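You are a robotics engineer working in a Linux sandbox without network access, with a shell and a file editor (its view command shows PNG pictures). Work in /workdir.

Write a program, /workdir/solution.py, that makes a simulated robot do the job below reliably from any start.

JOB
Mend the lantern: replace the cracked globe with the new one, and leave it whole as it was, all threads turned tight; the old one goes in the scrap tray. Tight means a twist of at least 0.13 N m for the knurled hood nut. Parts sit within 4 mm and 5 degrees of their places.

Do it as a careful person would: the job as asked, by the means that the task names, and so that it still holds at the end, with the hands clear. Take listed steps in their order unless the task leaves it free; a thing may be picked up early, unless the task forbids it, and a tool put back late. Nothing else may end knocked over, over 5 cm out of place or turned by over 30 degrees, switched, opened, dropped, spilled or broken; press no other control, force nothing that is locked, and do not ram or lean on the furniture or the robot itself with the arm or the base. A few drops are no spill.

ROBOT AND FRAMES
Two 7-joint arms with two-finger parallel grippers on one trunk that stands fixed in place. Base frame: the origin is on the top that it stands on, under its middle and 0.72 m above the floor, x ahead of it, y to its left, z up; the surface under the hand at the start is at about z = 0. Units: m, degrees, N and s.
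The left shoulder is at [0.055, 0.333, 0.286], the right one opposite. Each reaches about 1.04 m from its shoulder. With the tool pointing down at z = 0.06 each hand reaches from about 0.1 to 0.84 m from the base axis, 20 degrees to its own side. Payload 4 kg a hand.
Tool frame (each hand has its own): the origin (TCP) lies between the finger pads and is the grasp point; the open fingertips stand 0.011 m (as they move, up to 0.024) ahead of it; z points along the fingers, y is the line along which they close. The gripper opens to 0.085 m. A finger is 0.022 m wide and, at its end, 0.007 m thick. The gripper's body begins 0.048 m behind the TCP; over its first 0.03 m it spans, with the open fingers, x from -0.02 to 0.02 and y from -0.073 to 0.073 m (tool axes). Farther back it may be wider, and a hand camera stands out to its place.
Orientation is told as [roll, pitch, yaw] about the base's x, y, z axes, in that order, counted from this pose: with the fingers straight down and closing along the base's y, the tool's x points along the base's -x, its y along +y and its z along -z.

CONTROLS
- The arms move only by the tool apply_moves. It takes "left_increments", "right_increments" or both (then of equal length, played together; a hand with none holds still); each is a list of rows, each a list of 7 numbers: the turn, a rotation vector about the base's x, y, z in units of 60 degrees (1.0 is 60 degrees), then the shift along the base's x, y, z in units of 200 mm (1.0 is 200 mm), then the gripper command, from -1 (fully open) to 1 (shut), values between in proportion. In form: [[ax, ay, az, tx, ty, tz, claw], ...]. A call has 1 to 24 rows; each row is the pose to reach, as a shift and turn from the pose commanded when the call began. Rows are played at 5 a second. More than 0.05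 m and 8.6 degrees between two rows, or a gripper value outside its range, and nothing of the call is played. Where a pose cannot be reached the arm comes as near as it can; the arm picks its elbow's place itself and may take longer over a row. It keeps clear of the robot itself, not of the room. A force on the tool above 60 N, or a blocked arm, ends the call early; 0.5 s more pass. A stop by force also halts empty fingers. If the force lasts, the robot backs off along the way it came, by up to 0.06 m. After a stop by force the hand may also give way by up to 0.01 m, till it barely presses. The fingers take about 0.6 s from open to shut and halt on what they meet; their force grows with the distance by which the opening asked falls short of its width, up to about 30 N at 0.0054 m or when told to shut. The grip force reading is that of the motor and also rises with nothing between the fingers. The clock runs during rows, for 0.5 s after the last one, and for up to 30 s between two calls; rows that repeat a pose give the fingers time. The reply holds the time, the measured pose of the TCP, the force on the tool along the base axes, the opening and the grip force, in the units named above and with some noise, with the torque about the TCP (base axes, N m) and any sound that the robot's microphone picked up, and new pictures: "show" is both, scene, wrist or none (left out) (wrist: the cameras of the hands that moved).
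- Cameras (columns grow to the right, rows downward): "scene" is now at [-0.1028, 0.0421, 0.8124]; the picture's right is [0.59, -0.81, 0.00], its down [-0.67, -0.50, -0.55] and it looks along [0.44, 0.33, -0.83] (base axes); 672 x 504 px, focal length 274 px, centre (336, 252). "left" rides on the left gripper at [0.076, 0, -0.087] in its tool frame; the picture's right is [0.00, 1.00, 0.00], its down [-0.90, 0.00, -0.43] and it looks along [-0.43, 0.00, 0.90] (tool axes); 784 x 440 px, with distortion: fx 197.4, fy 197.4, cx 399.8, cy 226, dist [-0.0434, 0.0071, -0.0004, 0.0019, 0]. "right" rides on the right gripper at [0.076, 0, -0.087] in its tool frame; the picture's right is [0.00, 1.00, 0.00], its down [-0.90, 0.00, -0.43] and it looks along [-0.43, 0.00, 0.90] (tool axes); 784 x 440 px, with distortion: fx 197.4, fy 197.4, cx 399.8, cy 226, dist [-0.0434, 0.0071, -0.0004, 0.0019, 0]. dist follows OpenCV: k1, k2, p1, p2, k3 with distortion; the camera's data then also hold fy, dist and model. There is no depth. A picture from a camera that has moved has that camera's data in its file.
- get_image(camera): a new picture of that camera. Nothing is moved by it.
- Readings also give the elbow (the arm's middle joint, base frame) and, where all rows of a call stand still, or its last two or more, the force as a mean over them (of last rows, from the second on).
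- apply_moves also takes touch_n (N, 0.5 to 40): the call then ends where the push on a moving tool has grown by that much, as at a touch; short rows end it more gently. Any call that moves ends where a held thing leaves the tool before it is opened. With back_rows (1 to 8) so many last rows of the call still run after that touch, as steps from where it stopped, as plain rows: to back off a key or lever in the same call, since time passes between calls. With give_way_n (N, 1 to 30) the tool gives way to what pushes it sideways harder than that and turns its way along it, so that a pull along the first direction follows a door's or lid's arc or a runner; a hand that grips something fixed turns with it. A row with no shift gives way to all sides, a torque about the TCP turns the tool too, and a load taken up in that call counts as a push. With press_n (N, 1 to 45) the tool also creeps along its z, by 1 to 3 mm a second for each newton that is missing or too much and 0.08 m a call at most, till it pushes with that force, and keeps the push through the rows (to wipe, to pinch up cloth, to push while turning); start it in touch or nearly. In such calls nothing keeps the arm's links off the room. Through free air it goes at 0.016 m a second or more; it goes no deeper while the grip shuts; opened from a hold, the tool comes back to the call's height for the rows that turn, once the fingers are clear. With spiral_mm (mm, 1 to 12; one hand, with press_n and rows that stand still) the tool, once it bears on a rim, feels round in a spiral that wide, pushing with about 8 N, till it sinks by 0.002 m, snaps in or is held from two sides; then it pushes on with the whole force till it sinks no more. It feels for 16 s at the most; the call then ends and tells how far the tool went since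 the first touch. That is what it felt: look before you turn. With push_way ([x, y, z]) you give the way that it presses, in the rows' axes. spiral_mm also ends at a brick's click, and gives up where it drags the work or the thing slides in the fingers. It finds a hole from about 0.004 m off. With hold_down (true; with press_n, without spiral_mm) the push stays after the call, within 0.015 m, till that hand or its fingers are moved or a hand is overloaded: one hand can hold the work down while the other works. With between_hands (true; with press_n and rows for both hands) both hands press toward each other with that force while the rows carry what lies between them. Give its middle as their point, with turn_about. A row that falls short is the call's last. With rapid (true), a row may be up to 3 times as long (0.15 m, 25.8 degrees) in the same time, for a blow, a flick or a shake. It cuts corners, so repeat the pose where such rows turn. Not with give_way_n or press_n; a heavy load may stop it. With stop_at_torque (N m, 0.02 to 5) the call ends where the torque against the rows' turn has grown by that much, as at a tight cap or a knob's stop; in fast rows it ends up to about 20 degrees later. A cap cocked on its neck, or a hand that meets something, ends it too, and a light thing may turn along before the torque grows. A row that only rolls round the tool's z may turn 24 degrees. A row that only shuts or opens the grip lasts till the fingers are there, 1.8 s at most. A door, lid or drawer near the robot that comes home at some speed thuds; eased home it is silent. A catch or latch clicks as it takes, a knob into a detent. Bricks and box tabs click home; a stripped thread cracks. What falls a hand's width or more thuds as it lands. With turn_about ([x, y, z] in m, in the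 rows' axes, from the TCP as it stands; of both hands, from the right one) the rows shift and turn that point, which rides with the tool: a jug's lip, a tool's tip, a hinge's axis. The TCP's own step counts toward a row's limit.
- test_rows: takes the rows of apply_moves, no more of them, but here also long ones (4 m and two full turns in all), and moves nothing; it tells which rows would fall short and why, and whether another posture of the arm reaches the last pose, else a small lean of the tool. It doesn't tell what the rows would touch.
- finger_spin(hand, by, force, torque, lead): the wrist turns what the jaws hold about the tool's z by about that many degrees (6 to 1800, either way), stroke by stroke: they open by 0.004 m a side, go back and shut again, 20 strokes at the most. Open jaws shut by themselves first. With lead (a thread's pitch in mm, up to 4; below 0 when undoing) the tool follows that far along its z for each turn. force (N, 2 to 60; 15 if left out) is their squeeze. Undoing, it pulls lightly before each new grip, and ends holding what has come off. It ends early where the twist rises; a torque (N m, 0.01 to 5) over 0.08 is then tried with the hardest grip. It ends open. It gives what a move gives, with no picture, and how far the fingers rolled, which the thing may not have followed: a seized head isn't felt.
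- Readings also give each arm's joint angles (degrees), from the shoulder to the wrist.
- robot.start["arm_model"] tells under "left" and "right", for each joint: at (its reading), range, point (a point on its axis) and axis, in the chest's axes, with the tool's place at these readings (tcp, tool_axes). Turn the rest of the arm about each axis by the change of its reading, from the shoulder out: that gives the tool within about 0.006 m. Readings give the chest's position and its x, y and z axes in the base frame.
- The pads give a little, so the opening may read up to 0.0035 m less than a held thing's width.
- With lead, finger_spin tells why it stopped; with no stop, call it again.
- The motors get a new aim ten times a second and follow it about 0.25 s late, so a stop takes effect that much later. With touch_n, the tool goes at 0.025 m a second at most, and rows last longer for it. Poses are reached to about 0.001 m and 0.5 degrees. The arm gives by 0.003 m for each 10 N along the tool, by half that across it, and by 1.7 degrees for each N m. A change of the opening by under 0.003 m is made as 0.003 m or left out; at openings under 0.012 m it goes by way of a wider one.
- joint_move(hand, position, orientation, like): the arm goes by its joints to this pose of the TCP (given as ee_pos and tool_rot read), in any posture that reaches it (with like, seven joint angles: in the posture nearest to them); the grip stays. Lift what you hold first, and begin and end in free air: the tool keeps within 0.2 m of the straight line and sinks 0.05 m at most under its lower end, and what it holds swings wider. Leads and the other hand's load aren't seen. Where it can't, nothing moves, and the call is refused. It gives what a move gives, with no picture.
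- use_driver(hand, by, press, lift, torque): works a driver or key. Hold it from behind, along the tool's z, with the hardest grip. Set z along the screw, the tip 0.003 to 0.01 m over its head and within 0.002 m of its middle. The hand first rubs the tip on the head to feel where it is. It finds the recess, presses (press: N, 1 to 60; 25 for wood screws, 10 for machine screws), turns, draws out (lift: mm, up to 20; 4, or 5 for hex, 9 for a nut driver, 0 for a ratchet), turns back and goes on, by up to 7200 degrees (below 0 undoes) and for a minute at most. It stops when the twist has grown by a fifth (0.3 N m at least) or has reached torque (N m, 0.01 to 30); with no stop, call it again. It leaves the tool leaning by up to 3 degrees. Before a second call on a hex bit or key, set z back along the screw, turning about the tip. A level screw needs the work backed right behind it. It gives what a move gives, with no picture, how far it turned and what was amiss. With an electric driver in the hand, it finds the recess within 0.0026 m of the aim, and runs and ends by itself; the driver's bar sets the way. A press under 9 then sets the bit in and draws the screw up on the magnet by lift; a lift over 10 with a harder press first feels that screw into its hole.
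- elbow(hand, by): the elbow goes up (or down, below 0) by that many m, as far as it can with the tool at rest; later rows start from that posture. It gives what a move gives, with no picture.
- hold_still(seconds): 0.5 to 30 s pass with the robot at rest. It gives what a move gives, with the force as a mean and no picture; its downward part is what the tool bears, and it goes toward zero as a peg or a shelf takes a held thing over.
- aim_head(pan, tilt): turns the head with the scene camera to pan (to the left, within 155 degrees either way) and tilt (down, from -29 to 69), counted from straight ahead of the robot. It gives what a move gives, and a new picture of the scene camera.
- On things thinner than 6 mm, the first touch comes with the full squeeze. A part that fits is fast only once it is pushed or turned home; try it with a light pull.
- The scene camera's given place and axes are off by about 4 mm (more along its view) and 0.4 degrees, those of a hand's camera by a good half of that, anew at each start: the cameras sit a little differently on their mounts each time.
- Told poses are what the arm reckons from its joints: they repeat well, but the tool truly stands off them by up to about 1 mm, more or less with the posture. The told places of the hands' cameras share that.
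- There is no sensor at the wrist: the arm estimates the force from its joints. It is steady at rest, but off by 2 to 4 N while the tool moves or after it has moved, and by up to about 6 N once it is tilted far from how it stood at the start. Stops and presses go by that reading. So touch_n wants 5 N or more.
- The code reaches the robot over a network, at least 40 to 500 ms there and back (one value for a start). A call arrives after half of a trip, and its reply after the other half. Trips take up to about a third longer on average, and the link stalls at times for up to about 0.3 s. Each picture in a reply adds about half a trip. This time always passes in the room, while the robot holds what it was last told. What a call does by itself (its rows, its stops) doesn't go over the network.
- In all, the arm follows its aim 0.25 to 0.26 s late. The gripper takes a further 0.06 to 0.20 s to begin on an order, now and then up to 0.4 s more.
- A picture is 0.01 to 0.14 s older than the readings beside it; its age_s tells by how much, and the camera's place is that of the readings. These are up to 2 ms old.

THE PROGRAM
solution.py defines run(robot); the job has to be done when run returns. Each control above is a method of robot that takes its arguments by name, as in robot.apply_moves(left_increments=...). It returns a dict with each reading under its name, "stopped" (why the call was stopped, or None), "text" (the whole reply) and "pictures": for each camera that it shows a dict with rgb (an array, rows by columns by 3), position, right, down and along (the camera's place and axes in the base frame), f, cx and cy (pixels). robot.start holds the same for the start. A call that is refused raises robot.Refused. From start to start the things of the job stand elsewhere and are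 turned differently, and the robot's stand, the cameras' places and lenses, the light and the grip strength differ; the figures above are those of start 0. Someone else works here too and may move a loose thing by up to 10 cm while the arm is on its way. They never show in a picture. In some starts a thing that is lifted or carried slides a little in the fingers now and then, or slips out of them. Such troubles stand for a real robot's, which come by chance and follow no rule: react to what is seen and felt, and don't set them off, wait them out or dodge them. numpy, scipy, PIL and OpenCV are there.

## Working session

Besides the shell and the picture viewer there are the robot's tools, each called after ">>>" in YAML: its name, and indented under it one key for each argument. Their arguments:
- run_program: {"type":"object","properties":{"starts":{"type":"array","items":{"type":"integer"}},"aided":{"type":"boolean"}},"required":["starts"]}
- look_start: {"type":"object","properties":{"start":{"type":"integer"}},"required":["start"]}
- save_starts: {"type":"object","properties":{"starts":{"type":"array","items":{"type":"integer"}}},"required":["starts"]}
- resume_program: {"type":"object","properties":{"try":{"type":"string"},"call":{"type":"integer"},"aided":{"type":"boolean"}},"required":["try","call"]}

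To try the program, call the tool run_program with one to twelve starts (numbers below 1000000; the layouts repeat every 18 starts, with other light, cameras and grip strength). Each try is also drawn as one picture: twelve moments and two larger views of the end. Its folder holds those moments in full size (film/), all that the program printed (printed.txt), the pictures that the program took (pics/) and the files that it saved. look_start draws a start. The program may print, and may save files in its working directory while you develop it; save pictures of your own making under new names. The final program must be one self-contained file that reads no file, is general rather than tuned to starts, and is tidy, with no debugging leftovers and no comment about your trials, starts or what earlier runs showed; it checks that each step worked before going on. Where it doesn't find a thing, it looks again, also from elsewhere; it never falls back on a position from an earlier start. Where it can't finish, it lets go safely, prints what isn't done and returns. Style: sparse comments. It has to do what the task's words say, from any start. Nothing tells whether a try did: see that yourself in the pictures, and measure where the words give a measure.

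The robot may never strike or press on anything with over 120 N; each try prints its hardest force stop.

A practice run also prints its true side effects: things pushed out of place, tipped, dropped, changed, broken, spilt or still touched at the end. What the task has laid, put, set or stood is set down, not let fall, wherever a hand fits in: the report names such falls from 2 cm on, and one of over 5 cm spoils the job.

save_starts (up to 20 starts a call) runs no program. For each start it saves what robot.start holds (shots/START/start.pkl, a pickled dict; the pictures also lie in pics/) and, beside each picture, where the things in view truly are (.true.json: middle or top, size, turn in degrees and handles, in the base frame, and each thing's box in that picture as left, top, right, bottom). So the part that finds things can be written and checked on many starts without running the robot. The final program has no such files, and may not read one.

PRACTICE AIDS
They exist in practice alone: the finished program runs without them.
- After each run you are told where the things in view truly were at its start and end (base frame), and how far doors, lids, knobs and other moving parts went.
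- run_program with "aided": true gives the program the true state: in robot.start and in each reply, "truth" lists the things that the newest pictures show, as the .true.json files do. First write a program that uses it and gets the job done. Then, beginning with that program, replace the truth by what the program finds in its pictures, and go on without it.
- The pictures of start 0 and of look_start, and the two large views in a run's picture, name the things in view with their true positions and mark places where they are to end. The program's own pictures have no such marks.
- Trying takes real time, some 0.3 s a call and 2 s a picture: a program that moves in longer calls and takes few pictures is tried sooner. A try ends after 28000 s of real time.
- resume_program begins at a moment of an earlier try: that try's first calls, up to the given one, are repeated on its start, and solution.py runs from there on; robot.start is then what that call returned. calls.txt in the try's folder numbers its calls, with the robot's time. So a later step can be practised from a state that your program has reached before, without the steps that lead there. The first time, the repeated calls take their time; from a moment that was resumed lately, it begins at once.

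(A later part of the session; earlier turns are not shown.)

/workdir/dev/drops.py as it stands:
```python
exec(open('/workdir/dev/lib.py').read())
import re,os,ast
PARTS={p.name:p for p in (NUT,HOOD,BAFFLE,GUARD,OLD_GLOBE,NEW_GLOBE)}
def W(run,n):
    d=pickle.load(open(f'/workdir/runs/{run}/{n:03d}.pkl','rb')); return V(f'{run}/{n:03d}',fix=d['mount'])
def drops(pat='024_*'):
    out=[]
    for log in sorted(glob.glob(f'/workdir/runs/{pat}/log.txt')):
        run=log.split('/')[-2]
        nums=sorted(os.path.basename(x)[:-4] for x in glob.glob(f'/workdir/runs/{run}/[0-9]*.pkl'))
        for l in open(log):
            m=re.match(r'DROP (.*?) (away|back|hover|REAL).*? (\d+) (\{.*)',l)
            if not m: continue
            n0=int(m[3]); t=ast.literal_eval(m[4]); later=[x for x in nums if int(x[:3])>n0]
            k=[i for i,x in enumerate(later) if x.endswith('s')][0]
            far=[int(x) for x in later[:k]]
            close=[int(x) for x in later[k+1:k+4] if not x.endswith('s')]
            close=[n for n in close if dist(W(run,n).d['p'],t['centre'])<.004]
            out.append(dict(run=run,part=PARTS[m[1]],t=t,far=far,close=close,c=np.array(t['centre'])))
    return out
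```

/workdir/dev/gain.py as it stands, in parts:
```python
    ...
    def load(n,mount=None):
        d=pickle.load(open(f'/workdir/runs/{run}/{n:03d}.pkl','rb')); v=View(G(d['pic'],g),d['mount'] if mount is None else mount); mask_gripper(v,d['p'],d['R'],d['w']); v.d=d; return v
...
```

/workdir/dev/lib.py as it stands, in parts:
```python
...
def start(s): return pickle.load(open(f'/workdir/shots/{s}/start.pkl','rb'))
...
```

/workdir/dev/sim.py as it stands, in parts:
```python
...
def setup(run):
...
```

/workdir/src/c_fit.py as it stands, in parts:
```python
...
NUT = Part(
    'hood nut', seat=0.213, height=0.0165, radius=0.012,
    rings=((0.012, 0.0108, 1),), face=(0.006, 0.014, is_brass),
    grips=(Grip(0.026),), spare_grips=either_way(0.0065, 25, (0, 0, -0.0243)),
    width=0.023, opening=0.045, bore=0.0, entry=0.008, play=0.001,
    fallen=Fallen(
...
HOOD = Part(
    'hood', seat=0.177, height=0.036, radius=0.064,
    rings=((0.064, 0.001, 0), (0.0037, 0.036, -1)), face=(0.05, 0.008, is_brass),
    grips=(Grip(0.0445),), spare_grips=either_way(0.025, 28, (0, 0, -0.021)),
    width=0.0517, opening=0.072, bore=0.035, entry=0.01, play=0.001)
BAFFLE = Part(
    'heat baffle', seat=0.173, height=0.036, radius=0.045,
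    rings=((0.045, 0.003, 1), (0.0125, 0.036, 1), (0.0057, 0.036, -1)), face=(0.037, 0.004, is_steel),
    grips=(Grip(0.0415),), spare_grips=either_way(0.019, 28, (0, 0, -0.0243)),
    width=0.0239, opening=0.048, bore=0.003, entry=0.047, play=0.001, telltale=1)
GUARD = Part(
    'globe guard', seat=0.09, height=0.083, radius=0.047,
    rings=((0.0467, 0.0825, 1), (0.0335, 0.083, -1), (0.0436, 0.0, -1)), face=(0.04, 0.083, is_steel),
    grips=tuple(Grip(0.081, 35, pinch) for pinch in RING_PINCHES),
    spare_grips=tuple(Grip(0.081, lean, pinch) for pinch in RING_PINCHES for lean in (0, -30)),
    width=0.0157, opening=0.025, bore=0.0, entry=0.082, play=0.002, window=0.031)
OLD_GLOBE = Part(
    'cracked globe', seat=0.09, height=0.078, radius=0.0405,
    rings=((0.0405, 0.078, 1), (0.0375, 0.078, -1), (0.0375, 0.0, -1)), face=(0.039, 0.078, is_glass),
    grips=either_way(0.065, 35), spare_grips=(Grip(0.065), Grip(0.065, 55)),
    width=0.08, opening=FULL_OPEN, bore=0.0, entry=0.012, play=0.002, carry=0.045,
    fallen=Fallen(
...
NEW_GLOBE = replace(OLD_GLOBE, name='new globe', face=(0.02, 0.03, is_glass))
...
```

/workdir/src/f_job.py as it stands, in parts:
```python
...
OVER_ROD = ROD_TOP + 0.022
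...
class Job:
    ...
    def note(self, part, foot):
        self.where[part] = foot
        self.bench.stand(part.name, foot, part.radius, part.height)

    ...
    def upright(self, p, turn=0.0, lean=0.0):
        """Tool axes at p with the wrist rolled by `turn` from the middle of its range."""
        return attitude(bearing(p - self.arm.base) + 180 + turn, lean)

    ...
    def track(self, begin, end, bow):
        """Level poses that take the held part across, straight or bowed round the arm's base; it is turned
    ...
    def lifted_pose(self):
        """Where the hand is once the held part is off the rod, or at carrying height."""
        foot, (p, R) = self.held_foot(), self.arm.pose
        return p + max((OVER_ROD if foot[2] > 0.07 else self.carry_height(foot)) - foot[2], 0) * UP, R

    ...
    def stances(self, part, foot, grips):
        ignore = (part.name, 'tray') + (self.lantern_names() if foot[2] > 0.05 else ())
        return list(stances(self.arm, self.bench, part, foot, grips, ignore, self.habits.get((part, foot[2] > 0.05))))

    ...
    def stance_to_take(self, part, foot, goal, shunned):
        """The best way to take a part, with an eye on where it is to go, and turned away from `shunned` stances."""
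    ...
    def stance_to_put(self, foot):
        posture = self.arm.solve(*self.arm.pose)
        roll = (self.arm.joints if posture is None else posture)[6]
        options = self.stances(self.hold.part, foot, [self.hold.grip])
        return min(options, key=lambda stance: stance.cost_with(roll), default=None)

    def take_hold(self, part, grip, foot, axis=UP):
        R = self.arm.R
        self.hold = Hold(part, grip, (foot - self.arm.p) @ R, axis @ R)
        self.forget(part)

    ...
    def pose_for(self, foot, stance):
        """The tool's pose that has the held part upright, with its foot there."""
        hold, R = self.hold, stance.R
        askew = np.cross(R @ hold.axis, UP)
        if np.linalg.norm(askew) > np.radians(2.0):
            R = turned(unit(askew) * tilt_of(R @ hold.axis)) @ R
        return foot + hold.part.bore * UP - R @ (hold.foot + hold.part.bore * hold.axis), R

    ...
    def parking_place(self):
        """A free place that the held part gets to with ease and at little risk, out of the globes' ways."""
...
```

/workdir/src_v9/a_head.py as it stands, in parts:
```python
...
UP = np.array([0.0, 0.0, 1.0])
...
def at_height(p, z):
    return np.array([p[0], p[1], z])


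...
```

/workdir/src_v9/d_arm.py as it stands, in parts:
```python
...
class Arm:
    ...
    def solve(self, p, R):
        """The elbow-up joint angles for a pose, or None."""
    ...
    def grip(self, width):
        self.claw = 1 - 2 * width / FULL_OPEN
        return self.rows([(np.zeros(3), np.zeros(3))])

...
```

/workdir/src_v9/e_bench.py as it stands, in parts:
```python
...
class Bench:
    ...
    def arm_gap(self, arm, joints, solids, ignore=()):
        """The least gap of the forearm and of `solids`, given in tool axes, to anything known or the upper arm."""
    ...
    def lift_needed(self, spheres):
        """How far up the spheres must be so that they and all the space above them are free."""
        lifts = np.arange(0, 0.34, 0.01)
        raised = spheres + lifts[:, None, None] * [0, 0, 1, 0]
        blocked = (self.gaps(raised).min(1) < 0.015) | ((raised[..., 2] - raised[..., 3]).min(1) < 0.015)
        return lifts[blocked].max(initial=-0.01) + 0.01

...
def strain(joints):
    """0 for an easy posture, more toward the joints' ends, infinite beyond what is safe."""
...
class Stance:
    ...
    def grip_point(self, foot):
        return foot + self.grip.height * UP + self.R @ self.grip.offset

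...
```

```bash
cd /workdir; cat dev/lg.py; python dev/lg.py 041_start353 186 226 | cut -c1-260
```

```text
import sys,re
run,a,b=sys.argv[1],int(sys.argv[2]),int(sys.argv[3]); n=0
for l in open(f'/workdir/runs/{run}/log.txt'):
    m=re.match(r'\s*#(\d+)',l)
    if m: n=int(m.group(1))
    if a<=n<=b and not (len(sys.argv)>4 and re.match(r'#\d+ \[\d+\] (apply|elbow|finge|joint)',l)): print(re.sub(r' Tz=\S+','',l.rstrip())[:190])
#186 [448] elbow l p=[124.1,148.0,165.0] r=[0.0,-35.1,109.1] F=[-2.4,1.0,2.7] w=85.2 q=[56,27,-20,117,6,73,-9] left hand out of reach, approached as far as the arm can: row 1
   #187 T globe [0.115, 0.195, 0.039] yaw 74.0 tilt 0
#187 [449] apply l p=[124.2,148.8,119.9] r=[0.0,-35.2,109.6] F=[-2.1,0.9,3.3] w=85.2 q=[57,33,-19,119,8,65,-11]
   #188 T globe [0.108, 0.232, 0.039] yaw 74.0 tilt 0
#188 [450] apply l p=[124.8,148.1,105.2] r=[-0.1,-35.1,109.6] F=[-2.0,1.0,4.0] w=85.2 q=[57,35,-18,120,8,63,-11]
#189 [450] sight(new globe,[124.2,148.2,0.0],0.0200) -> None
#189 [450] close_in(new globe,St(109,-35,0),0.0400) -> False
#189 [450] stance_to_take(new globe,[124.2,148.2,0.0],[253.6,283.0,90.0],()) -> St(109,-35,0)
#190 [453] apply l p=[124.4,147.7,120.3] r=[0.0,-34.9,109.5] F=[-2.8,0.3,1.6] w=85.2 q=[57,32,-19,119,8,65,-11]
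#191 [454] apply l p=[124.5,148.3,165.6] r=[0.0,-34.7,109.6] F=[-2.0,1.7,1.6] w=85.2 q=[55,26,-20,117,6,73,-9]
#192 [454] sight(new globe,[124.2,148.2,0.0],0.1400) -> [107.6,233.8,0.0]
#192 [454] close_in(new globe,St(109,-35,0),0.0400) -> False
#192 [454] stance_to_take(new globe,[107.6,233.8,0.0],[253.6,283.0,90.0],()) -> St(86,-35,0)
#193 [458] apply l p=[107.6,233.8,164.2] r=[-0.2,-34.9,86.0] F=[-3.4,0.5,1.8] w=85.2 q=[60,19,-27,133,12,66,-4]
#194 [458] sight(new globe,[107.6,233.8,0.0],0.1400) -> [108.0,233.2,0.0]
#195 [460] apply l p=[108.0,233.2,120.4] r=[0.1,-35.7,86.0] F=[-3.2,0.8,3.4] w=85.2 q=[64,27,-24,135,16,57,-8]
#196 [461] apply l p=[108.2,233.5,104.7] r=[0.3,-34.8,86.2] F=[-3.0,0.2,4.2] w=85.2 q=[64,29,-23,137,18,53,-10]
#197 [461] sight(new globe,[108.0,233.2,0.0],0.0200) -> [108.3,233.6,0.0]
#198 [461] sight(new globe,[108.3,233.6,0.0],0.0200) -> [108.2,233.4,0.0]
#198 [461] close_in(new globe,St(86,-35,0),0.0400) -> True
#199 [466] apply l p=[108.1,233.6,64.7] r=[0.3,-34.7,86.2] F=[-2.5,0.2,4.2] w=85.2 q=[67,37,-20,138,22,44,-14]
#199 [466] feel_down(0.0397,0) -> None
#200 [467] apply l p=[108.1,233.4,64.8] r=[0.1,-34.7,86.3] F=[-2.2,0.1,5.3] w=79.6 q=[67,37,-20,138,22,44,-14]
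#200 [467] pick(new globe,[253.6,283.0,90.0]) -> None
   #201 T globe [0.108, 0.232, 0.059] yaw 74.0 tilt 0
#201 [469] apply l p=[107.9,232.8,85.1] r=[0.2,-34.6,86.3] F=[-3.0,0.7,0.8] w=79.6 q=[66,33,-22,138,20,48,-12]
   #202 T globe [0.108, 0.232, 0.084] yaw 74.0 tilt 0
#202 [471] apply l p=[107.9,233.3,110.1] r=[0.1,-34.6,86.3] F=[-1.9,0.4,-0.4] w=79.6 q=[64,28,-23,137,17,54,-9]
   #203 T globe [0.108, 0.232, 0.429] yaw 74.0 tilt 0
#203 [478] apply l p=[107.9,232.8,454.1] r=[0.0,-34.7,86.5] F=[-3.5,1.3,-0.1] w=79.6 q=[-41,-46,-48,93,2,117,97] left hand out of reach, approached as far as the arm can: row 18 (row 18: joi
TROUBLE the left arm fell short of a pose
#203 [478] parking_place() -> [294.0,523.0,0.0]
#204 [494] elbow l p=[108.0,232.9,454.1] r=[0.0,-34.7,86.4] F=[-3.3,1.2,-0.3] w=79.6 q=[-41,-46,-48,93,2,117,97] left hand out of reach, approached as far as the arm can: row 1
   #205 T globe [0.321, 0.379, 0.281] yaw 172.0 tilt 0
#205 [498] apply l p=[320.1,379.1,306.7] r=[0.3,-34.6,-175.4] F=[-1.7,-0.5,1.3] w=79.6 q=[-145,-49,-88,90,-20,112,58]
#206 [501] elbow l p=[320.3,378.8,306.5] r=[0.3,-34.8,-175.6] F=[-0.7,0.8,1.0] w=79.6 q=[-174,-22,-154,91,-1,103,16] left hand out of reach, approached as far as the arm can: row 1
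   #207 T globe [0.304, 0.502, 0.224] yaw -158.0 tilt 0
#207 [504] apply l p=[303.1,501.4,249.5] r=[-0.1,-34.7,-145.2] F=[-0.2,1.3,1.1] w=79.6 q=[-175,-57,-90,89,-29,112,55] left hand out of reach, approached as far as the arm can: row 5 (row 5: 
TROUBLE the left arm fell short of a pose
#207 [504] parking_place() -> [294.0,523.0,0.0]
   #208 T globe [0.304, 0.503, 0.244] yaw -158.0 tilt 0
#208 [510] apply l p=[302.7,501.9,269.7] r=[-0.1,-34.7,-145.2] F=[1.4,1.4,-1.4] w=79.6 q=[-175,-55,-90,87,-28,114,55]
   #209 T globe [0.304, 0.502, 0.282] yaw -158.0 tilt 0
#209 [512] apply l p=[303.1,501.4,307.7] r=[-0.2,-34.7,-145.2] F=[0.9,1.9,-1.4] w=79.6 q=[-176,-52,-89,83,-25,118,54]
#210 [513] elbow l p=[303.1,501.4,307.5] r=[-0.2,-34.7,-145.2] F=[1.0,1.8,-1.3] w=79.6 q=[-176,-52,-89,83,-25,118,54] left hand out of reach, approached as far as the arm can: row 1
   #211 T globe [0.306, 0.503, 0.263] yaw -158.0 tilt 0
#211 [514] apply l p=[305.2,502.2,288.1] r=[-0.2,-34.7,-145.2] F=[0.5,0.0,0.6] w=79.6 q=[-176,-57,-85,85,-28,118,58] left hand out of reach, approached as far as the arm can: row 1 (row 1: j
TROUBLE the left arm fell short of a pose
#211 [514] parking_place() -> [294.0,523.0,0.0]
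   #212 T globe [0.307, 0.502, 0.282] yaw -158.0 tilt 0
#212 [521] apply l p=[305.6,501.2,308.1] r=[-0.2,-34.7,-145.6] F=[0.5,1.0,-0.3] w=79.6 q=[-176,-52,-90,83,-24,118,54]
#213 [522] elbow l p=[305.6,501.2,307.9] r=[-0.2,-34.7,-145.6] F=[0.4,1.1,-0.4] w=79.6 q=[-176,-52,-90,83,-25,118,54] left hand out of reach, approached as far as the arm can: row 1
   #214 T globe [0.309, 0.504, 0.262] yaw -158.0 tilt 1
#214 [523] apply l p=[307.6,502.8,287.6] r=[-0.7,-34.6,-145.3] F=[0.3,0.4,2.2] w=79.6 q=[-175,-57,-86,84,-28,117,57] left hand out of reach, approached as far as the arm can: row 1 (row 1: j
TROUBLE the left arm fell short of a pose
#214 [523] parking_place() -> [294.0,523.0,0.0]
   #215 T globe [0.309, 0.503, 0.283] yaw -158.0 tilt 1
#215 [530] apply l p=[307.8,502.4,308.1] r=[-0.7,-34.5,-145.3] F=[0.0,0.9,-0.7] w=79.6 q=[-175,-52,-90,82,-25,118,53]
#216 [531] elbow l p=[307.8,502.4,308.2] r=[-0.7,-34.5,-145.3] F=[0.0,1.0,-0.5] w=79.6 q=[-175,-52,-90,82,-25,118,53] left hand out of reach, approached as far as the arm can: row 1
   #217 T globe [0.312, 0.505, 0.262] yaw -158.0 tilt 1
#217 [533] apply l p=[310.9,503.7,287.4] r=[-0.7,-34.5,-145.3] F=[0.3,0.7,0.5] w=79.6 q=[-176,-57,-86,84,-28,118,57] left hand out of reach, approached as far as the arm can: row 1 (row 1: j
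TROUBLE the left arm fell short of a pose
   #218 T globe [0.311, 0.504, 0.168] yaw -158.0 tilt 1
#218 [539] apply l p=[310.0,502.9,193.4] r=[-0.7,-34.5,-145.3] F=[-0.6,2.0,0.8] w=79.6 q=[-175,-62,-94,93,-34,106,55]
   #219 T globe [0.311, 0.504, 0.072] yaw -158.0 tilt 1
#219 [545] apply l p=[310.5,502.6,97.5] r=[-0.8,-34.5,-145.3] F=[0.4,1.2,1.7] w=79.6 q=[-175,-80,-88,98,-49,107,64]
   #220 T globe [0.311, 0.504, 0.069] yaw -158.0 tilt 1
#220 [546] apply l p=[310.4,502.9,94.8] r=[-0.7,-34.4,-145.3] F=[-0.1,0.9,3.0] w=79.6 q=[-175,-80,-88,98,-49,107,64] stopped in row 3 (left hand): TOUCH
   #221 T globe [0.311, 0.504, 0.073] yaw -158.0 tilt 1
#221 [547] apply l p=[310.5,502.5,98.2] r=[-0.7,-34.5,-145.3] F=[-0.2,0.8,-0.2] w=79.6 q=[-175,-80,-88,98,-49,107,64]
   #222 T globe [0.311, 0.504, 0.069] yaw -158.0 tilt 1
#222 [549] apply l p=[310.0,502.6,94.6] r=[-0.7,-34.5,-145.3] F=[-0.3,0.6,1.7] w=79.6 q=[-175,-80,-88,98,-49,107,64] stopped in row 3 (left hand): TOUCH
#222 [549] feel_down(0.2221,0.0120) -> 0.0293
   #223 T globe [0.311, 0.501, 0.052] yaw -169.0 tilt 23
#223 [550] apply l p=[310.0,502.6,94.6] r=[-0.7,-34.4,-145.3] F=[-0.2,0.5,1.8] w=85.2 q=[-175,-80,-88,98,-49,107,64]
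#224 [552] apply l p=[310.0,503.3,145.2] r=[-0.7,-34.3,-145.3] F=[0.1,1.2,-0.3] w=85.2 q=[-175,-70,-90,96,-41,106,60]
#225 [555] apply l p=[309.3,502.0,320.5] r=[-0.8,-34.0,-145.3] F=[0.6,0.3,0.8] w=85.2 q=[-175,-48,-93,81,-23,118,49] left hand out of reach, approached as far as the arm can: row 10 (row 10:
TROUBLE the left arm fell short of a pose
```

```bash
cd /workdir && for s in 350 357 39 352 354 358; do echo == $s; grep -E "T globe guard|bars_as_before.*" runs/041_start$s/log.txt | awk '{print}' | sed -E 's/T globe guard//' | cut -c1-90 | awk 'NR==1||/0\.13[0-9]\]|0\.04[0-9]\]|bars/' | uniq | head -14; done
```

```text
== 350
   #152  [0.212, -0.042, 0.152] yaw 133.0 tilt 0
   #158  [0.612, -0.342, 0.042] yaw 119.0 tilt 0
#202 [406] bars_as_before(St(302,35,0)) -> St(302,35,0)
#234 [454] bars_as_before(St(292,35,1)) -> St(292,35,1)
   #238  [0.212, -0.043, 0.132] yaw 131.0 tilt 0
   #240  [0.212, -0.044, 0.137] yaw 131.0 tilt 0
   #241  [0.212, -0.044, 0.132] yaw 131.0 tilt 0
#268 [505] bars_as_before(St(242,0.0,0)) -> St(242,0.0,0)
#298 [550] bars_as_before(St(242,0.0,0)) -> St(242,0.0,0)
#324 [586] bars_as_before(St(372,0.0,0)) -> St(372,0.0,0)
== 357
   #147  [0.313, 0.142, 0.132] yaw 43.0 tilt 0
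   #153  [0.291, -0.038, 0.042] yaw 42.0 tilt 0
#198 [466] bars_as_before(St(203,35,0)) -> St(203,35,0)
#230 [523] bars_as_before(St(193,35,1)) -> St(193,35,1)
   #234  [0.311, 0.14, 0.132] yaw 42.0 tilt 1
   #236  [0.31, 0.142, 0.137] yaw 42.0 tilt 1
   #237  [0.311, 0.141, 0.132] yaw 42.0 tilt 1
#264 [582] bars_as_before(St(143,0.0,0)) -> St(143,0.0,0)
#293 [631] bars_as_before(St(143,0.0,0)) -> St(143,0.0,0)
#319 [672] bars_as_before(St(273,0.0,0)) -> St(273,0.0,0)
   #372  [0.311, 0.139, 0.132] yaw 40.0 tilt 0
== 39
   #154  [0.255, 0.282, 0.152] yaw -136.0 tilt 0
   #160  [0.651, 0.523, 0.042] yaw -97.0 tilt 0
#345 [714] bars_as_before(St(256,35,0)) -> St(256,35,0)
#380 [771] bars_as_before(St(236,35,1)) -> St(236,35,1)
   #384  [0.254, 0.282, 0.132] yaw -138.0 tilt 0
#445 [885] bars_as_before(St(166,0.0,0)) -> St(166,0.0,0)
#469 [920] bars_as_before(St(166,0.0,0)) -> St(166,0.0,0)
#492 [950] bars_as_before(St(296,0.0,0)) -> St(296,0.0,0)
== 352
   #178  [0.313, 0.142, 0.132] yaw 44.0 tilt 0
   #184  [0.31, -0.039, 0.042] yaw 45.0 tilt 0
#236 [577] bars_as_before(St(203,35,0)) -> St(203,35,0)
   #264  [0.341, -0.051, 0.042] yaw 25.0 tilt 0
#301 [724] bars_as_before(St(193,35,1)) -> St(215,35,1)
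   #305  [0.309, 0.141, 0.132] yaw 44.0 tilt 0
#330 [775] bars_as_before(St(143,0.0,0)) -> St(143,0.0,0)
#357 [822] bars_as_before(St(143,0.0,0)) -> St(143,0.0,0)
#384 [868] bars_as_before(St(273,0.0,0)) -> St(273,0.0,0)
== 354
   #147  [0.312, 0.14, 0.152] yaw 43.0 tilt 0
   #152  [0.31, -0.039, 0.042] yaw 44.0 tilt 0
#200 [424] bars_as_before(St(203,35,0)) -> St(203,35,0)
#231 [470] bars_as_before(St(193,35,1)) -> St(193,35,1)
   #235  [0.311, 0.139, 0.132] yaw 42.0 tilt 0
   #237  [0.31, 0.141, 0.137] yaw 42.0 tilt 0
   #238  [0.31, 0.14, 0.132] yaw 42.0 tilt 0
#263 [513] bars_as_before(St(143,0.0,0)) -> St(143,0.0,0)
#292 [556] bars_as_before(St(143,0.0,0)) -> St(143,0.0,0)
#320 [596] bars_as_before(St(273,0.0,0)) -> St(273,0.0,0)
== 358
   #146  [0.313, 0.142, 0.132] yaw 43.0 tilt 0
   #153  [0.751, 0.44, 0.042] yaw 99.0 tilt 0
   #154  [0.751, 0.44, 0.046] yaw 99.0 tilt 0
   #155  [0.751, 0.44, 0.042] yaw 99.0 tilt 0
#206 [440] bars_as_before(St(83,35,0)) -> St(83,35,0)
#238 [495] bars_as_before(St(193,35,1)) -> St(193,35,1)
   #242  [0.311, 0.14, 0.132] yaw 42.0 tilt 1
   #244  [0.311, 0.141, 0.137] yaw 42.0 tilt 1
   #245  [0.311, 0.142, 0.132] yaw 42.0 tilt 1
#271 [544] bars_as_before(St(143,0.0,0)) -> St(143,0.0,0)
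#303 [596] bars_as_before(St(143,0.0,0)) -> St(143,0.0,0)
#328 [632] bars_as_before(St(273,0.0,0)) -> St(273,0.0,0)
```

```bash
cd /workdir && cat dev/lib.py dev/tl9.py | head -90; ls dev | tr '\n' ' '; grep -E "survey|set_down|measure_tray" runs/041_start353/log.txt | cut -c1-200
```

```text
import sys,pickle,json,glob
for _f in sorted(glob.glob('/workdir/src/*.py')): exec(compile(open(_f).read(),_f,'exec'))
from PIL import Image
def start(s): return pickle.load(open(f'/workdir/shots/{s}/start.pkl','rb'))
def truth(s):
    T={}
    for ss in (s%18,s%18+18,s):
      for c in ('scene','left','right'):
        j=json.load(open(f'/workdir/shots/{ss}/pics/000_{c}.true.json'))
        for t in (j if isinstance(j,list) else j.get('things',j.get('truth'))): T[t['name']]=t
    return T
def save(ims,cols,name='/tmp/a.png'):
    ims=[np.clip(i,0,255).astype(np.uint8) for i in ims]; ims=[np.dstack([i]*3) if i.ndim==2 else i for i in ims]
    ims+=[0*ims[0]]*(-len(ims)%cols)
    Image.fromarray(np.vstack([np.hstack(ims[i:i+cols]) for i in range(0,len(ims),cols)])).save(name)
FIX4=np.array([-.00038,-.00075,-.0077,.08,.17,.04])
np.set_printoptions(precision=2,suppress=True,linewidth=170)
def V(f,w=None,fix=FIX4):
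    d=pickle.load(open('/workdir/runs/'+f+'.pkl','rb')); v=View(d['pic'],fix); v.d=d
    w=d.get('w',w)
    if w is not None: mask_gripper(v,d['p'],d['R'],w)
    return v
def show(v,part=None,s=None,P=None,h=80,size=400,mask=True):
    sc=size/(2*h)
    u=v.project(P if P is not None else s.foot+s.axis*part.rings[0][1]).round().astype(int)
    rgb=v.picture['rgb'].copy()
    if mask: rgb[...,1]=np.where(v.hidden,np.minimum(rgb[...,1].astype(int)+40,255),rgb[...,1])
    im=np.array(Image.fromarray(rgb).crop((u[0]-h,u[1]-h,u[0]+h,u[1]+h)).resize((size,size),Image.BICUBIC))
    if part and s:
      for r,z,_ in part.rings:
        for p in (v.project(circle(s.foot,s.axis,r,z,40 if r>.02 else 12))-u+h+.5)*sc-.5: cv2.circle(im,tuple(p.round().astype(int)),1,(255,0,0),-1)
    return im
__name__='x'
exec(open('/workdir/dev/tl7.py').read())
import time
NAMES={'globe':NEW_GLOBE,'cracked globe':OLD_GLOBE,'knurled hood nut':NUT,'lantern hood':HOOD,'heat baffle':BAFFLE,'globe guard':GUARD}
class A:
    def __init__(s,side,y): s.side=side; s.base=np.array([.055,y,0])
def bench_of(run,T):
    B=Bench([A('left',.333),A('right',-.333)])
    B.ground,B.room,cl=pickle.load(open(f'/workdir/runs/{run}/map.pk','rb')); B.clutter=cKDTree(cl)
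    hull=np.zeros(B.room.shape,np.uint8); cv2.fillConvexPoly(hull,cv2.convexHull(np.argwhere(B.room>0)[:,::-1].astype(np.int32)),1)
    B.inland=ndimage.distance_transform_edt(hull)*.01
    for n,sz in LANTERN.items(): B.stand(n,at_height(T['storm lantern']['centre'],0),*sz)
    for n,p in NAMES.items():
        if n in T and T[n]['tilt']<10: B.stand(p.name,np.array(T[n]['centre'])-p.height/2*UP,p.radius,p.height)
    return B
def truth_upto(run,n):
    T={}
    for k in pk(run,0,n):
        for t in pickle.load(open(f'/workdir/runs/{run}/{k}.pkl','rb'))['truth'] or []: T[t['name']]=t
    return T
def rounds2(run,keys):
    L=open(f'/workdir/runs/{run}/log.txt').read().split('\n'); out=[]; a=0
    for l in L:
        m=re.match(r'#(\d+) \[\d+\] ([a-z_]+)\(',l)
        if m:
            n=int(m[1])
            if m[2] in keys and pk(run,a,n): out.append(pk(run,a,n))
            a=n
    return out
if len(sys.argv)>1:
 for run in sorted(glob.glob('/workdir/runs/'+sys.argv[1]+'*')):
    run=run.split('/')[-1]
    for ns in rounds2(run,('follow_lantern',)):
        T=truth_upto(run,int(ns[-1])); vs=views(run,ns[-6:]); B=bench_of(run,T)
        for n in ('globe','cracked globe','knurled hood nut'):
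            t=T.get(n)
            if not t or not 60<t['tilt']<120 or not 0<t['centre'][2]<.06: continue
            part=NAMES[n]; c=np.array(t['centre']); t0=time.time()
            s=find_lying(vs,part,at_height(c+[.05,.03,0],0),.5,B)
            P=[p for p in find_patches(vs,part.fallen.has_colour,at_height(c+[.05,.03,0],part.radius),.5,1.1*part.radius) if B.is_vacant(p,part)]
            print(run,ns[-1],len(vs),part.name[:8],c,'rank',[i for i,p in enumerate(P) if dist(p,c)<.03],len(P),'s',round(s.support,2),'err',round(1e3*dist(s.foot+s.axis*part.height/2,c)),f'{time.time()-t0:.0f}s')
base.py col.py crop.py dbg.py drops.py e1.py e10.py e11.py e12.py e13.py e2.py e3.py e4.py e5.py e6.py e7.py e8.py e9.py ed.py fix4.npy gain.py geo.py gs.py health.py hunt_test.py lg.py lib.py mc.py mont.py polar.py polar2.py prof.py s1.py sim.py sup.py t1.py t2.py t3.py t4.py t5.py tl.py tl10.py tl11.py tl12.py tl13.py tl14.py tl15.py tl2.py tl3.py tl4.py tl5.py tl6.py tl7.py tl8.py tl9.py vis0.py vm.py zz.py #32 [71] survey() -> None C [254.0,283.0,0.0] tray [451.2,508.8,4.0] globe [124.4,147.9,0.0]
#103 [268] set_down([474.0,303.0,0.0]) -> True
#120 [305] set_down([634.0,403.0,0.0]) -> True
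#136 [342] set_down([554.0,303.0,0.0]) -> True
#154 [387] set_down([634.0,563.0,0.0]) -> True
#156 [390] measure_tray() -> None [451.2,508.8,4.0]
#172 [424] set_down([451.2,508.8,4.0]) -> True
#174 [427] measure_tray() -> None [450.5,508.0,4.0]
```

View /workdir/runs/041_start353/film.png

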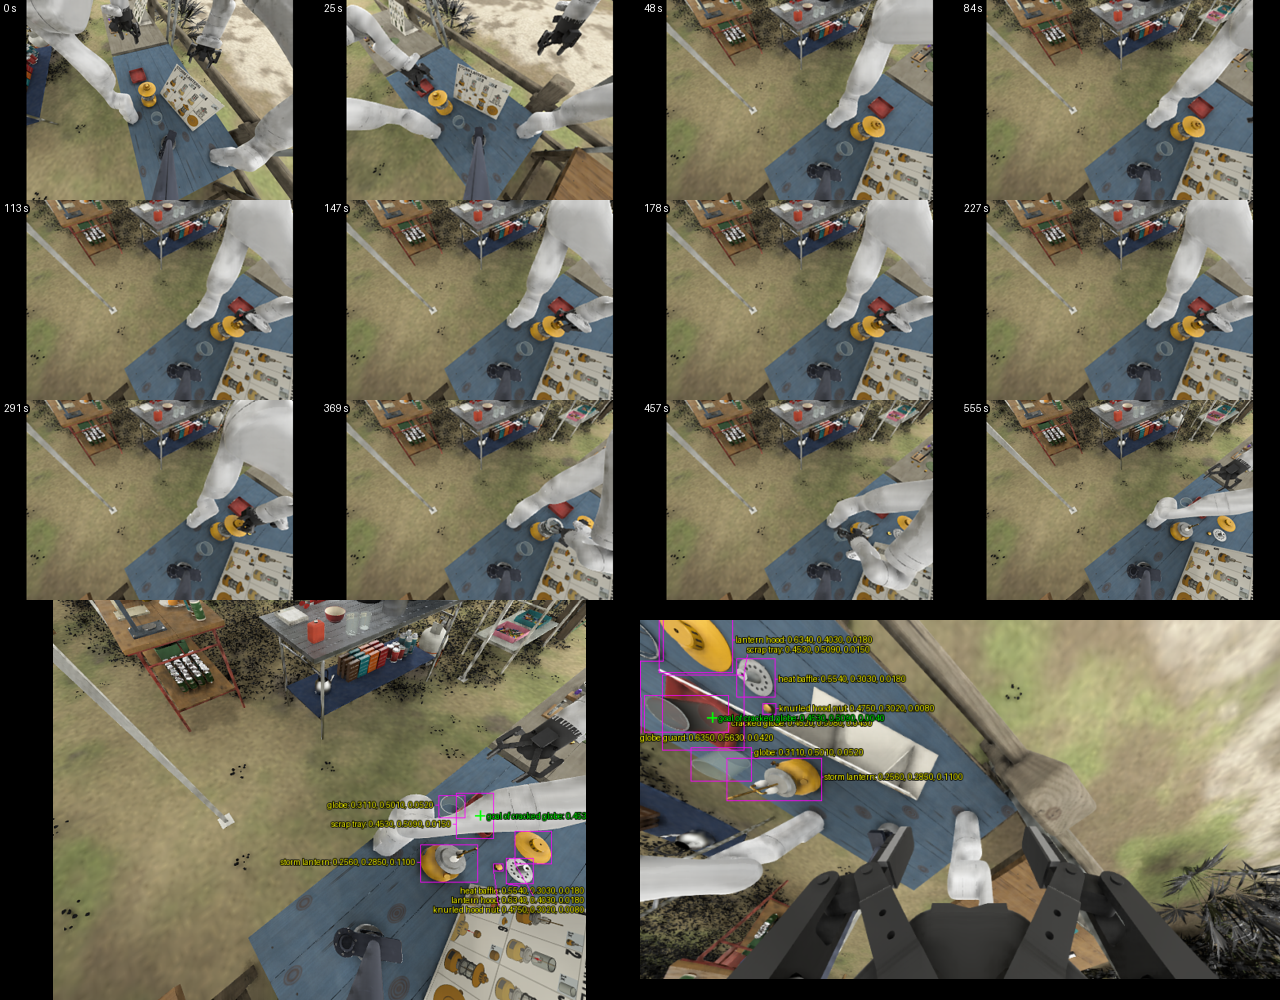

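```bash
cd /workdir && cat dev/sim.py | head -70; echo ----; cat dev/mc.py | head -60; echo ---; head -20 dev/tl7.py
```

```text
# offline dry run of the planning with a kinematic stand-in for the robot
exec(open('/workdir/dev/drops.py').read())
import time
class Fake:
    class Refused(Exception): pass
def setup(run):
    s=int(run.split('start')[1])%18; T=truth(s); rb=Fake(); rb.start=start(s); job=Job(rb)
    C=at_height(T['lantern hood']['centre'],0); job.arm,idle=sorted(job.arms,key=lambda a:dist(a.base,C)); arm=job.arm
    job.bench.stand('idle hand',idle.base+[.27,0,.48],.08,.4); job.bench.stand('idle arm',idle.base,.07,.8)
    job.note_lantern(C)
    for p in (NUT,HOOD,BAFFLE,GUARD,OLD_GLOBE): job.note(p,at_height(C,p.seat))
    job.note(NEW_GLOBE,at_height(T['globe']['centre'],0)); job.note_tray(np.array(T['scrap']['top']))
    b=job.bench; b.ground,b.room,vox=pickle.load(open(f'/workdir/runs/{run}/map.pk','rb'))[:3]; b.clutter=cKDTree(vox)
    hull=np.zeros(b.room.shape,np.uint8); cv2.fillConvexPoly(hull,cv2.convexHull(np.argwhere(b.room>0)[:,::-1].astype(np.int32)),1); b.inland=ndimage.distance_transform_edt(hull)*.01
    rd=job.link.readings
    def put(p,R,w=None):
        rd[arm.side+'_ee_pos']=p; rd[arm.side+'_tool_rot']=Rotation.from_matrix(R@FINGERS_DOWN).as_euler('xyz',degrees=True)
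        if w: rd[arm.side+'_grip_width']=w
    return job,put,s
def dry(run):
    job,put,s=setup(run); arm=job.arm; C=job.centre; b=job.bench; out=[]; marks=[]
    def grab(part,goal=None):
        foot=job.where[part]; st=job.stance_to_take(part,foot,goal)
        if part is NUT and foot[2]>.1: st=Stance(NUT_GRIP,bearing(C-arm.base)+180+120)
        put(st.grip_point(foot),st.R,part.width); job.take_hold(part,st.grip,foot)
    def rec(part,end,t0,col):
        t1=time.time(); risk,way=job.low_way(job.lifted_pose(),end)
        F=np.array([(lambda p,R,*_:p+R@job.hold.foot)(*arm.forward(q)) for q in way]) if way is not None else np.zeros((0,3))
        n=row_counts([arm.forward(q)[:2] for q in way],.042,7.3)[-1] if way is not None else 0
        out.append(f"{part.name[:5]}:{risk:.1f}/n{n:.0f}/{t1-t0:.0f}s"); marks.append((F,foot,part)); job.hold=None
    for part in (NUT,HOOD,BAFFLE,GUARD,OLD_GLOBE):
        t0=time.time(); grab(part,job.tray if part is OLD_GLOBE else None); foot=job.tray if part is OLD_GLOBE else job.parking_place()
        rec(part,job.pose_over(foot,job.stance_to_put(foot)),t0,0); job.note(part,foot)
    for part in (NEW_GLOBE,GUARD,BAFFLE,HOOD,NUT):
        t0=time.time(); foot=job.where[part]; grab(part,at_height(C,part.seat))
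        st=job.nut_stance() if part is NUT else job.stance_to_put(at_height(C,part.seat))
        rec(part,job.pose_for(C+OVER_ROD*UP,st),t0,1); job.note(part,at_height(C,part.seat))
    print(s,*out)
    im=np.zeros(b.room.shape+(3,)); im[...,2]=np.where(b.room>0,140,0); im=cv2.resize(im,None,fx=3.5,fy=3.5,interpolation=cv2.INTER_NEAREST)
    px=lambda p: tuple((((np.array(p[:2])-b.ground[0,0,:2])/.01+.5)*3.5).astype(int))
    for p,r in (((0,0),.05),((.06,.33),.05),((.06,-.33),.05),(C,.064)): cv2.circle(im,px(p),int(r*350),(255,255,255),1)
    for k,(l,f,part) in enumerate(marks):
        cv2.circle(im,px(f),int(part.radius*350),(255,255,0),1)
        for a,b_ in zip(l,l[1:]): cv2.line(im,px(a),px(b_),(0,255,0) if a[2]<.06 else (255,255,0) if a[2]<.12 else (255,60,60),1)
    return im[::-1][60:-60,60:-60]
runs={}
for f in sorted(glob.glob('/workdir/runs/02[13456]*/map.pk')):
    r=f.split('/')[-2]; runs[int(r.split('start')[1])%18]=r
if sys.argv[0].endswith('sim.py'):
    want=[int(a) for a in sys.argv[1:]] or sorted(runs)
    save([dry(runs[s]) for s in want],4)
----
exec(open('/workdir/dev/sim.py').read())
from multiprocessing import Pool
def why(*a): return ''
def mc(run):
    job,put,s=setup(run); arm=job.arm; C=job.centre; b=job.bench; out=[]
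    def grab(part,goal=None):
        foot=job.where[part]; st=job.stance_to_take(part,foot,goal)
        if part is NUT and foot[2]>.1: st=Stance(NUT_GRIP,bearing(C-arm.base)+180+120)
        put(st.grip_point(foot),st.R,part.width); job.take_hold(part,st.grip,foot)
    for part in (NUT,HOOD,BAFFLE,GUARD,OLD_GLOBE):
        grab(part,job.tray if part is OLD_GLOBE else None); foot=job.tray if part is OLD_GLOBE else job.parking_place(); job.hold=None; job.note(part,foot)
    for part in (NEW_GLOBE,GUARD,BAFFLE,HOOD,NUT):
        f0=job.where[part]; res=''
        for a in range(0,360,30):
            f=f0+.09*heading(a); job.forget(part); job.hold=None
            col,row=np.round((f-b.ground[0,0])[:2]/.01).astype(int).clip(0,len(b.ground)-1)
            if b.room[row,col]<part.radius+.005 or any(dist(f,q)<r+part.radius+.01 for n,(q,r,h) in b.posts.items() if n not in('idle hand','idle arm') and q[2]<.19): continue
            job.note(part,f); put(C+.262*UP,job.upright(C),part.opening)
            try: st=job.stance_to_take(part,f,at_height(C,part.seat))
            except Trouble: st=None
            if st is None: res+='S'+why(job,part,f); continue
            put(st.grip_point(f),st.R,part.width); job.take_hold(part,st.grip,f)
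            if st.grip not in part.grips:
                try: job.parking_place(); res+='s'
                except Trouble: res+='X'
                continue
            s2=job.nut_stance() if part is NUT else job.stance_to_put(at_height(C,part.seat))
            if s2 is None: res+='P'; continue
            end=job.pose_for(C+OVER_ROD*UP,s2)
            res+='.' if job.low_way(job.lifted_pose(),end)[1] is not None else 'h' if job.route(job.lifted_pose(),end,margin=.002) is not None else 'C'
            if res[-1]=='C':
                try: res+=f'{(f*100).round()[:2]}L{st.grip.lean} y{st.yaw:.0f} j{st.roll:.0f}->j{s2.roll:.0f} park{(job.parking_place()*100).round()[:2]}'
                except Trouble: res+='X'
        job.hold=None; job.note(part,at_height(C,part.seat)); out.append(f'{part.name[:5]}[{res}]')
    return f'{s} '+' '.join(out)
for f in sorted(glob.glob('/workdir/runs/02[56]*/map.pk')):
    r=f.split('/')[-2]; runs[int(r.split('start')[1])%18]=r
if __name__=='__main__':
    with Pool(2) as P:
        for l in P.imap(mc,[runs[int(a)] for a in sys.argv[1:]] or [runs[s] for s in sorted(runs)]): print(l,flush=True)
---
exec(open('/workdir/dev/lib.py').read())
import re
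def views(run,ns):
    out=[]
    for n in ns:
        v=V(f'{run}/{n}',fix=np.zeros(6)); v.remount(v.d['mount']); out.append(v)
    return out
def pk(run,a,b): return [f.split('/')[-1][:3] for f in sorted(glob.glob(f'/workdir/runs/{run}/[0-9][0-9][0-9].pkl')) if a<int(f.split('/')[-1][:3])<=b]
def rounds(run):
    L=open(f'/workdir/runs/{run}/log.txt').read().split('\n'); out=[]; a=0
    for l in L:
        m=re.match(r'#(\d+) \[\d+\] (follow_lantern|back_away|find_loose)',l)
        if m:
            n=int(m[1])
            if m[2]=='follow_lantern': out.append(pk(run,a,n))
            a=n
    return out
if __name__=='__main__':
  ims=[]
  for s,c in ((301,[0.485, 0.307, 0.041]),(302,[0.151, 0.274, 0.04]),(309,[0.067, 0.215, 0.041])):
```

```bash
cd /workdir && cat > dev/t353.py <<'EOF'
exec(open('/workdir/dev/sim.py').read())
job,put,s=setup('041_start353'); arm=job.arm; C=job.centre; b=job.bench
for p,f in ((NUT,(.474,.303)),(HOOD,(.634,.403)),(BAFFLE,(.554,.303)),(GUARD,(.634,.563))): job.note(p,np.r_[f,0])
job.note(OLD_GLOBE,job.tray)
f=np.array([.1082,.2334,0]); job.note(NEW_GLOBE,f); put(C+.262*UP,job.upright(C),.085)
for st in sorted(job.stances(NEW_GLOBE,f,NEW_GLOBE.grips+NEW_GLOBE.spare_grips),key=lambda s:s.cost): print(round(st.yaw),st.grip.lean,round(st.cost,2),round(st.roll))
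st=job.stance_to_take(NEW_GLOBE,f,at_height(C,.09),()); print(st)
put(st.grip_point(f),st.R,.08); job.take_hold(NEW_GLOBE,st.grip,f)
s2=job.stance_to_put(at_height(C,.09)); print(s2)
begin,end=job.lifted_pose(),job.pose_for(C+OVER_ROD*UP,s2)
solids=job.solids()
for bow in (False,True):
    level=job.track(begin,end,bow)
    for p,R in level:
        l=b.lift_needed(np.c_[p + solids[:, :3] @ R.T, solids[:, 3]]); q=arm.solve(p+l*UP,R)
        print(bow,p,round(l,2),None if q is None else q.round(),round(strain(q),2), None if q is None else round(b.arm_gap(arm,q,solids),3))
for z in np.arange(.11,.48,.03):
    q=arm.solve(at_height(begin[0],z),begin[1]); print(round(z,2),None if q is None else q.round(),strain(q),None if q is None else round(b.arm_gap(arm,q,solids),3))
print(job.parking_place())
EOF
python dev/t353.py
```

```text
86 -35 1.57 2
96 -35 1.92 1
76 -35 2.22 2
106 -35 2.54 1
156 -35 2.71 -2
116 -35 3.13 0
66 -35 3.13 2
146 -35 3.17 -2
126 -35 3.48 -1
136 -35 3.48 -1
Stance(grip=Grip(height=0.065, lean=-35, offset=(0.0, 0.0, 0.0), turn=0.0), yaw=86.49390579206288, cost=np.float64(1.5662841219255852), roll=np.float64(1.9700104963541207))
Stance(grip=Grip(height=0.065, lean=-35, offset=(0.0, 0.0, 0.0), turn=0.0), yaw=166.42094927631308, cost=1.0003002675800554, roll=np.float64(0.12169711524475701))
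False [0.11 0.23 0.11] 0.3 [ 82.  -5.   0. 102.   7. 117.  13.] inf 0.008
False [0.12 0.24 0.11] 0.29 [ 73.  -4.   0. 103.   5. 115.   9.] inf 0.007
False [0.12 0.24 0.11] 0.0 [ 66.  27.   0. 135.   4.  53.   2.] 0.03 0.017
False [0.13 0.24 0.11] 0.0 [ 59.  27.   0. 135.   3.  53.   1.] 0.01 0.015
False [0.14 0.24 0.11] 0.06 [ 52.  17.   0. 130.   1.  68.   1.] 0.0 0.018
False [0.15 0.25 0.11] 0.07 [ 47.  16.   0. 129.   2.  70.   2.] 0.0 0.021
False [0.16 0.25 0.11] 0.1 [ 41.  13.   0. 125.   2.  77.   2.] 0.0 0.019
False [0.18 0.26 0.11] 0.14 [ 36.  10.   0. 119.   2.  86.   3.] 0.0 0.019
False [0.19 0.26 0.11] 0.14 [ 31.  11.   0. 118.   2.  87.   3.] 0.0 0.016
False [0.21 0.27 0.11] 0.2 [ 27.   7.   0. 109.   2.  99.   3.] 0.01 0.021
False [0.22 0.27 0.11] 0.2 [ 23.   9.   0. 107.   2.  99.   3.] 0.0 0.02
False [0.23 0.28 0.11] 0.19 [ 19.  11.   0. 106.   1.  98.   2.] 0.0 0.016
False [0.25 0.28 0.11] 0.14 [ 15.  16.   0. 110.   0.  89.   1.] 0.0 0.017
False [0.26 0.28 0.11] 0.14 [ 13.  17.   0. 109.   0.  89.   0.] 0.0 0.019
True [0.11 0.23 0.11] 0.3 [ 82.  -5.   0. 102.   7. 117.  13.] inf 0.008
True [0.12 0.23 0.11] 0.0 [ 73.  27.   0. 135.   6.  53.   3.] 0.02 0.019
True [0.12 0.23 0.11] 0.0 [ 66.  27.   0. 134.   4.  54.   2.] 0.0 0.019
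True [0.13 0.23 0.11] 0.01 [ 59.  26.   0. 132.   2.  57.   1.] 0.0 0.021
True [0.14 0.23 0.11] 0.01 [ 53.  26.   0. 131.   0.  58.   0.] 0.0 0.017
True [0.15 0.23 0.11] 0.07 [ 48.  18.   0. 126.   0.  71.   0.] 0.0 0.022
True [0.17 0.23 0.11] 0.07 [ 43.  19.   0. 124.   0.  72.   0.] 0.0 0.019
True [0.18 0.23 0.11] 0.13 [ 38.  13.   0. 117.   0.  85.   0.] 0.0 0.016
True [0.2  0.24 0.11] 0.14 [ 33.  13.   0. 115.   0.  87.   0.] 0.0 0.016
True [0.21 0.25 0.11] 0.2 [ 29.   9.   0. 107.   0.  99.   0.] 0.0 0.023
True [0.22 0.25 0.11] 0.2 [ 25.  10.   0. 106.   0.  99.   0.] 0.0 0.02
True [0.23 0.26 0.11] 0.2 [ 21.  11.   0. 104.   0. 100.   0.] 0.0 0.021
True [0.24 0.27 0.11] 0.14 [ 17.  16.   0. 110.   0.  89.   0.] 0.0 0.016
True [0.26 0.28 0.11] 0.14 [ 13.  17.   0. 109.   0.  89.   0.] 0.0 0.019
0.11 [ 82.  26.   0. 137.   8.  52.   4.] 0.11706130302940952 0.014
0.14 [ 82.  20.   0. 135.   8.  59.   6.] 0.02831420919320949 0.014
0.17 [ 82.  15.   0. 133.   7.  66.   7.] 0.010953857763640258 0.014
0.2 [ 82.  11.   0. 130.   7.  73.   8.] 0.012506517188041215 0.014
0.23 [ 82.   7.   0. 127.   7.  80.   8.] 0.01390988241949671 0.014
0.26 [ 82.   4.   0. 124.   7.  87.   9.] 0.015208024952445859 0.003
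0.29 [ 82.   1.   0. 120.   7.  93.  10.] 0.016442450859333633 0.004
0.32 [ 82.  -1.   0. 116.   7.  99.  11.] 0.01764492020529431 0.004
0.35 [ 82.  -3.   0. 112.   7. 105.  11.] 0.06360403970572642 0.002
0.38 [ 82.  -4.   0. 107.   7. 111.  12.] 0.5595882500400404 0.005
0.41 [ 82.  -5.   0. 102.   7. 117.  13.] inf 0.008
0.44 [ 82.  -5.   0.  97.   8. 122.  14.] inf 0.01
0.47 [ 82.  -5.   0.  92.   8. 128.  15.] inf 0.012
[0.29 0.52 0.  ]
```

```bash
cd /workdir && grep -n "limits" src/*.py; python - <<'EOF'
import pickle,glob,re,numpy as np
s=pickle.load(open('/workdir/shots/0/start.pkl','rb'))
print(s['arm_model']['left']['range']); print(s['arm_model']['right']['range'])
out=[]
for f in sorted(glob.glob('/workdir/runs/0[234]*/log.txt')):
    L=open(f).read()
    q=np.array([eval(m) for m in re.findall(r' q=(\[.*?\])',L)][3:])
    if len(q)<50: continue
    short=len(re.findall('fell short',L))
    if q[:,1].min()<-15 or short: out.append((f.split('/')[-2],int(q[:,1].min()),short))
print(len(glob.glob('/workdir/runs/0[234]*/log.txt')),out)
EOF
```

```text
src/d_arm.py:22:        self.zero, self.limits = np.array(model['at']), np.array(model['range'])
[[-175.0, 175.0], [-126.0, 126.0], [-175.0, 175.0], [2.0, 145.0], [-175.0, 175.0], [-117.0, 117.0], [-175.0, 175.0]]
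[[-175.0, 175.0], [-126.0, 126.0], [-175.0, 175.0], [2.0, 145.0], [-175.0, 175.0], [-117.0, 117.0], [-175.0, 175.0]]
157 [('021_start0', -54, 0), ('021_start7', -16, 0), ('023_start39', -17, 0), ('023_start43', -20, 0), ('023_start47', -16, 0), ('024_start50', -17, 0), ('024_start53', -18, 0), ('024_start54', -17, 0), ('024_start57', -19, 0), ('025_start39', -43, 0), ('025_start41', -18, 0), ('025_start43', -40, 0), ('025_start47', -22, 0), ('025_start65', -27, 0), ('026_start65', -22, 0), ('026_start68', -27, 0), ('026_start71', -24, 0), ('026_start75', -35, 0), ('026_start77', -17, 0), ('027_start79', -43, 0), ('027_start89', -28, 0), ('027_start95', -44, 0), ('028_start101', -28, 0), ('028_start107', -34, 0), ('028_start113', -16, 0), ('028_start131', -16, 0), ('028_start90', -31, 0), ('028_start93', -36, 0), ('028_start95', -21, 0), ('028_start97', -30, 0), ('030_start101', -34, 0), ('030_start205', -31, 0), ('030_start95', -20, 0), ('031_start221', -26, 0), ('031_start223', -42, 0), ('031_start227', -38, 0), ('032_start230', -29, 0), ('032_start233', -23, 0), ('032_start234', -31, 0), ('032_start237', -20, 0), ('032_start239', -16, 0), ('032_start241', -34, 0), ('036_start300', -9, 1), ('036_start305', -19, 0), ('036_start309', -16, 0), ('036_start311', -31, 0), ('037_start302', -16, 0), ('037_start303', -8, 1), ('037_start304', -8, 1), ('037_start305', -25, 1), ('037_start309', -16, 0), ('037_start311', -26, 1), ('038_start304', -8, 1), ('038_start305', -27, 0), ('038_start307', -7, 1), ('038_start309', -16, 1), ('039_start305', -17, 0), ('039_start309', -16, 0), ('039_start312', -3, 3), ('039_start313', -37, 0), ('040_start341', -28, 0), ('040_start342', -26, 0), ('040_start345', -31, 0), ('040_start347', -18, 0), ('040_start349', -35, 0), ('041_start205', -40, 0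), ('041_start349', -42, 0), ('041_start353', -80, 6), ('041_start356', -28, 0), ('041_start39', -19, 0)]
```

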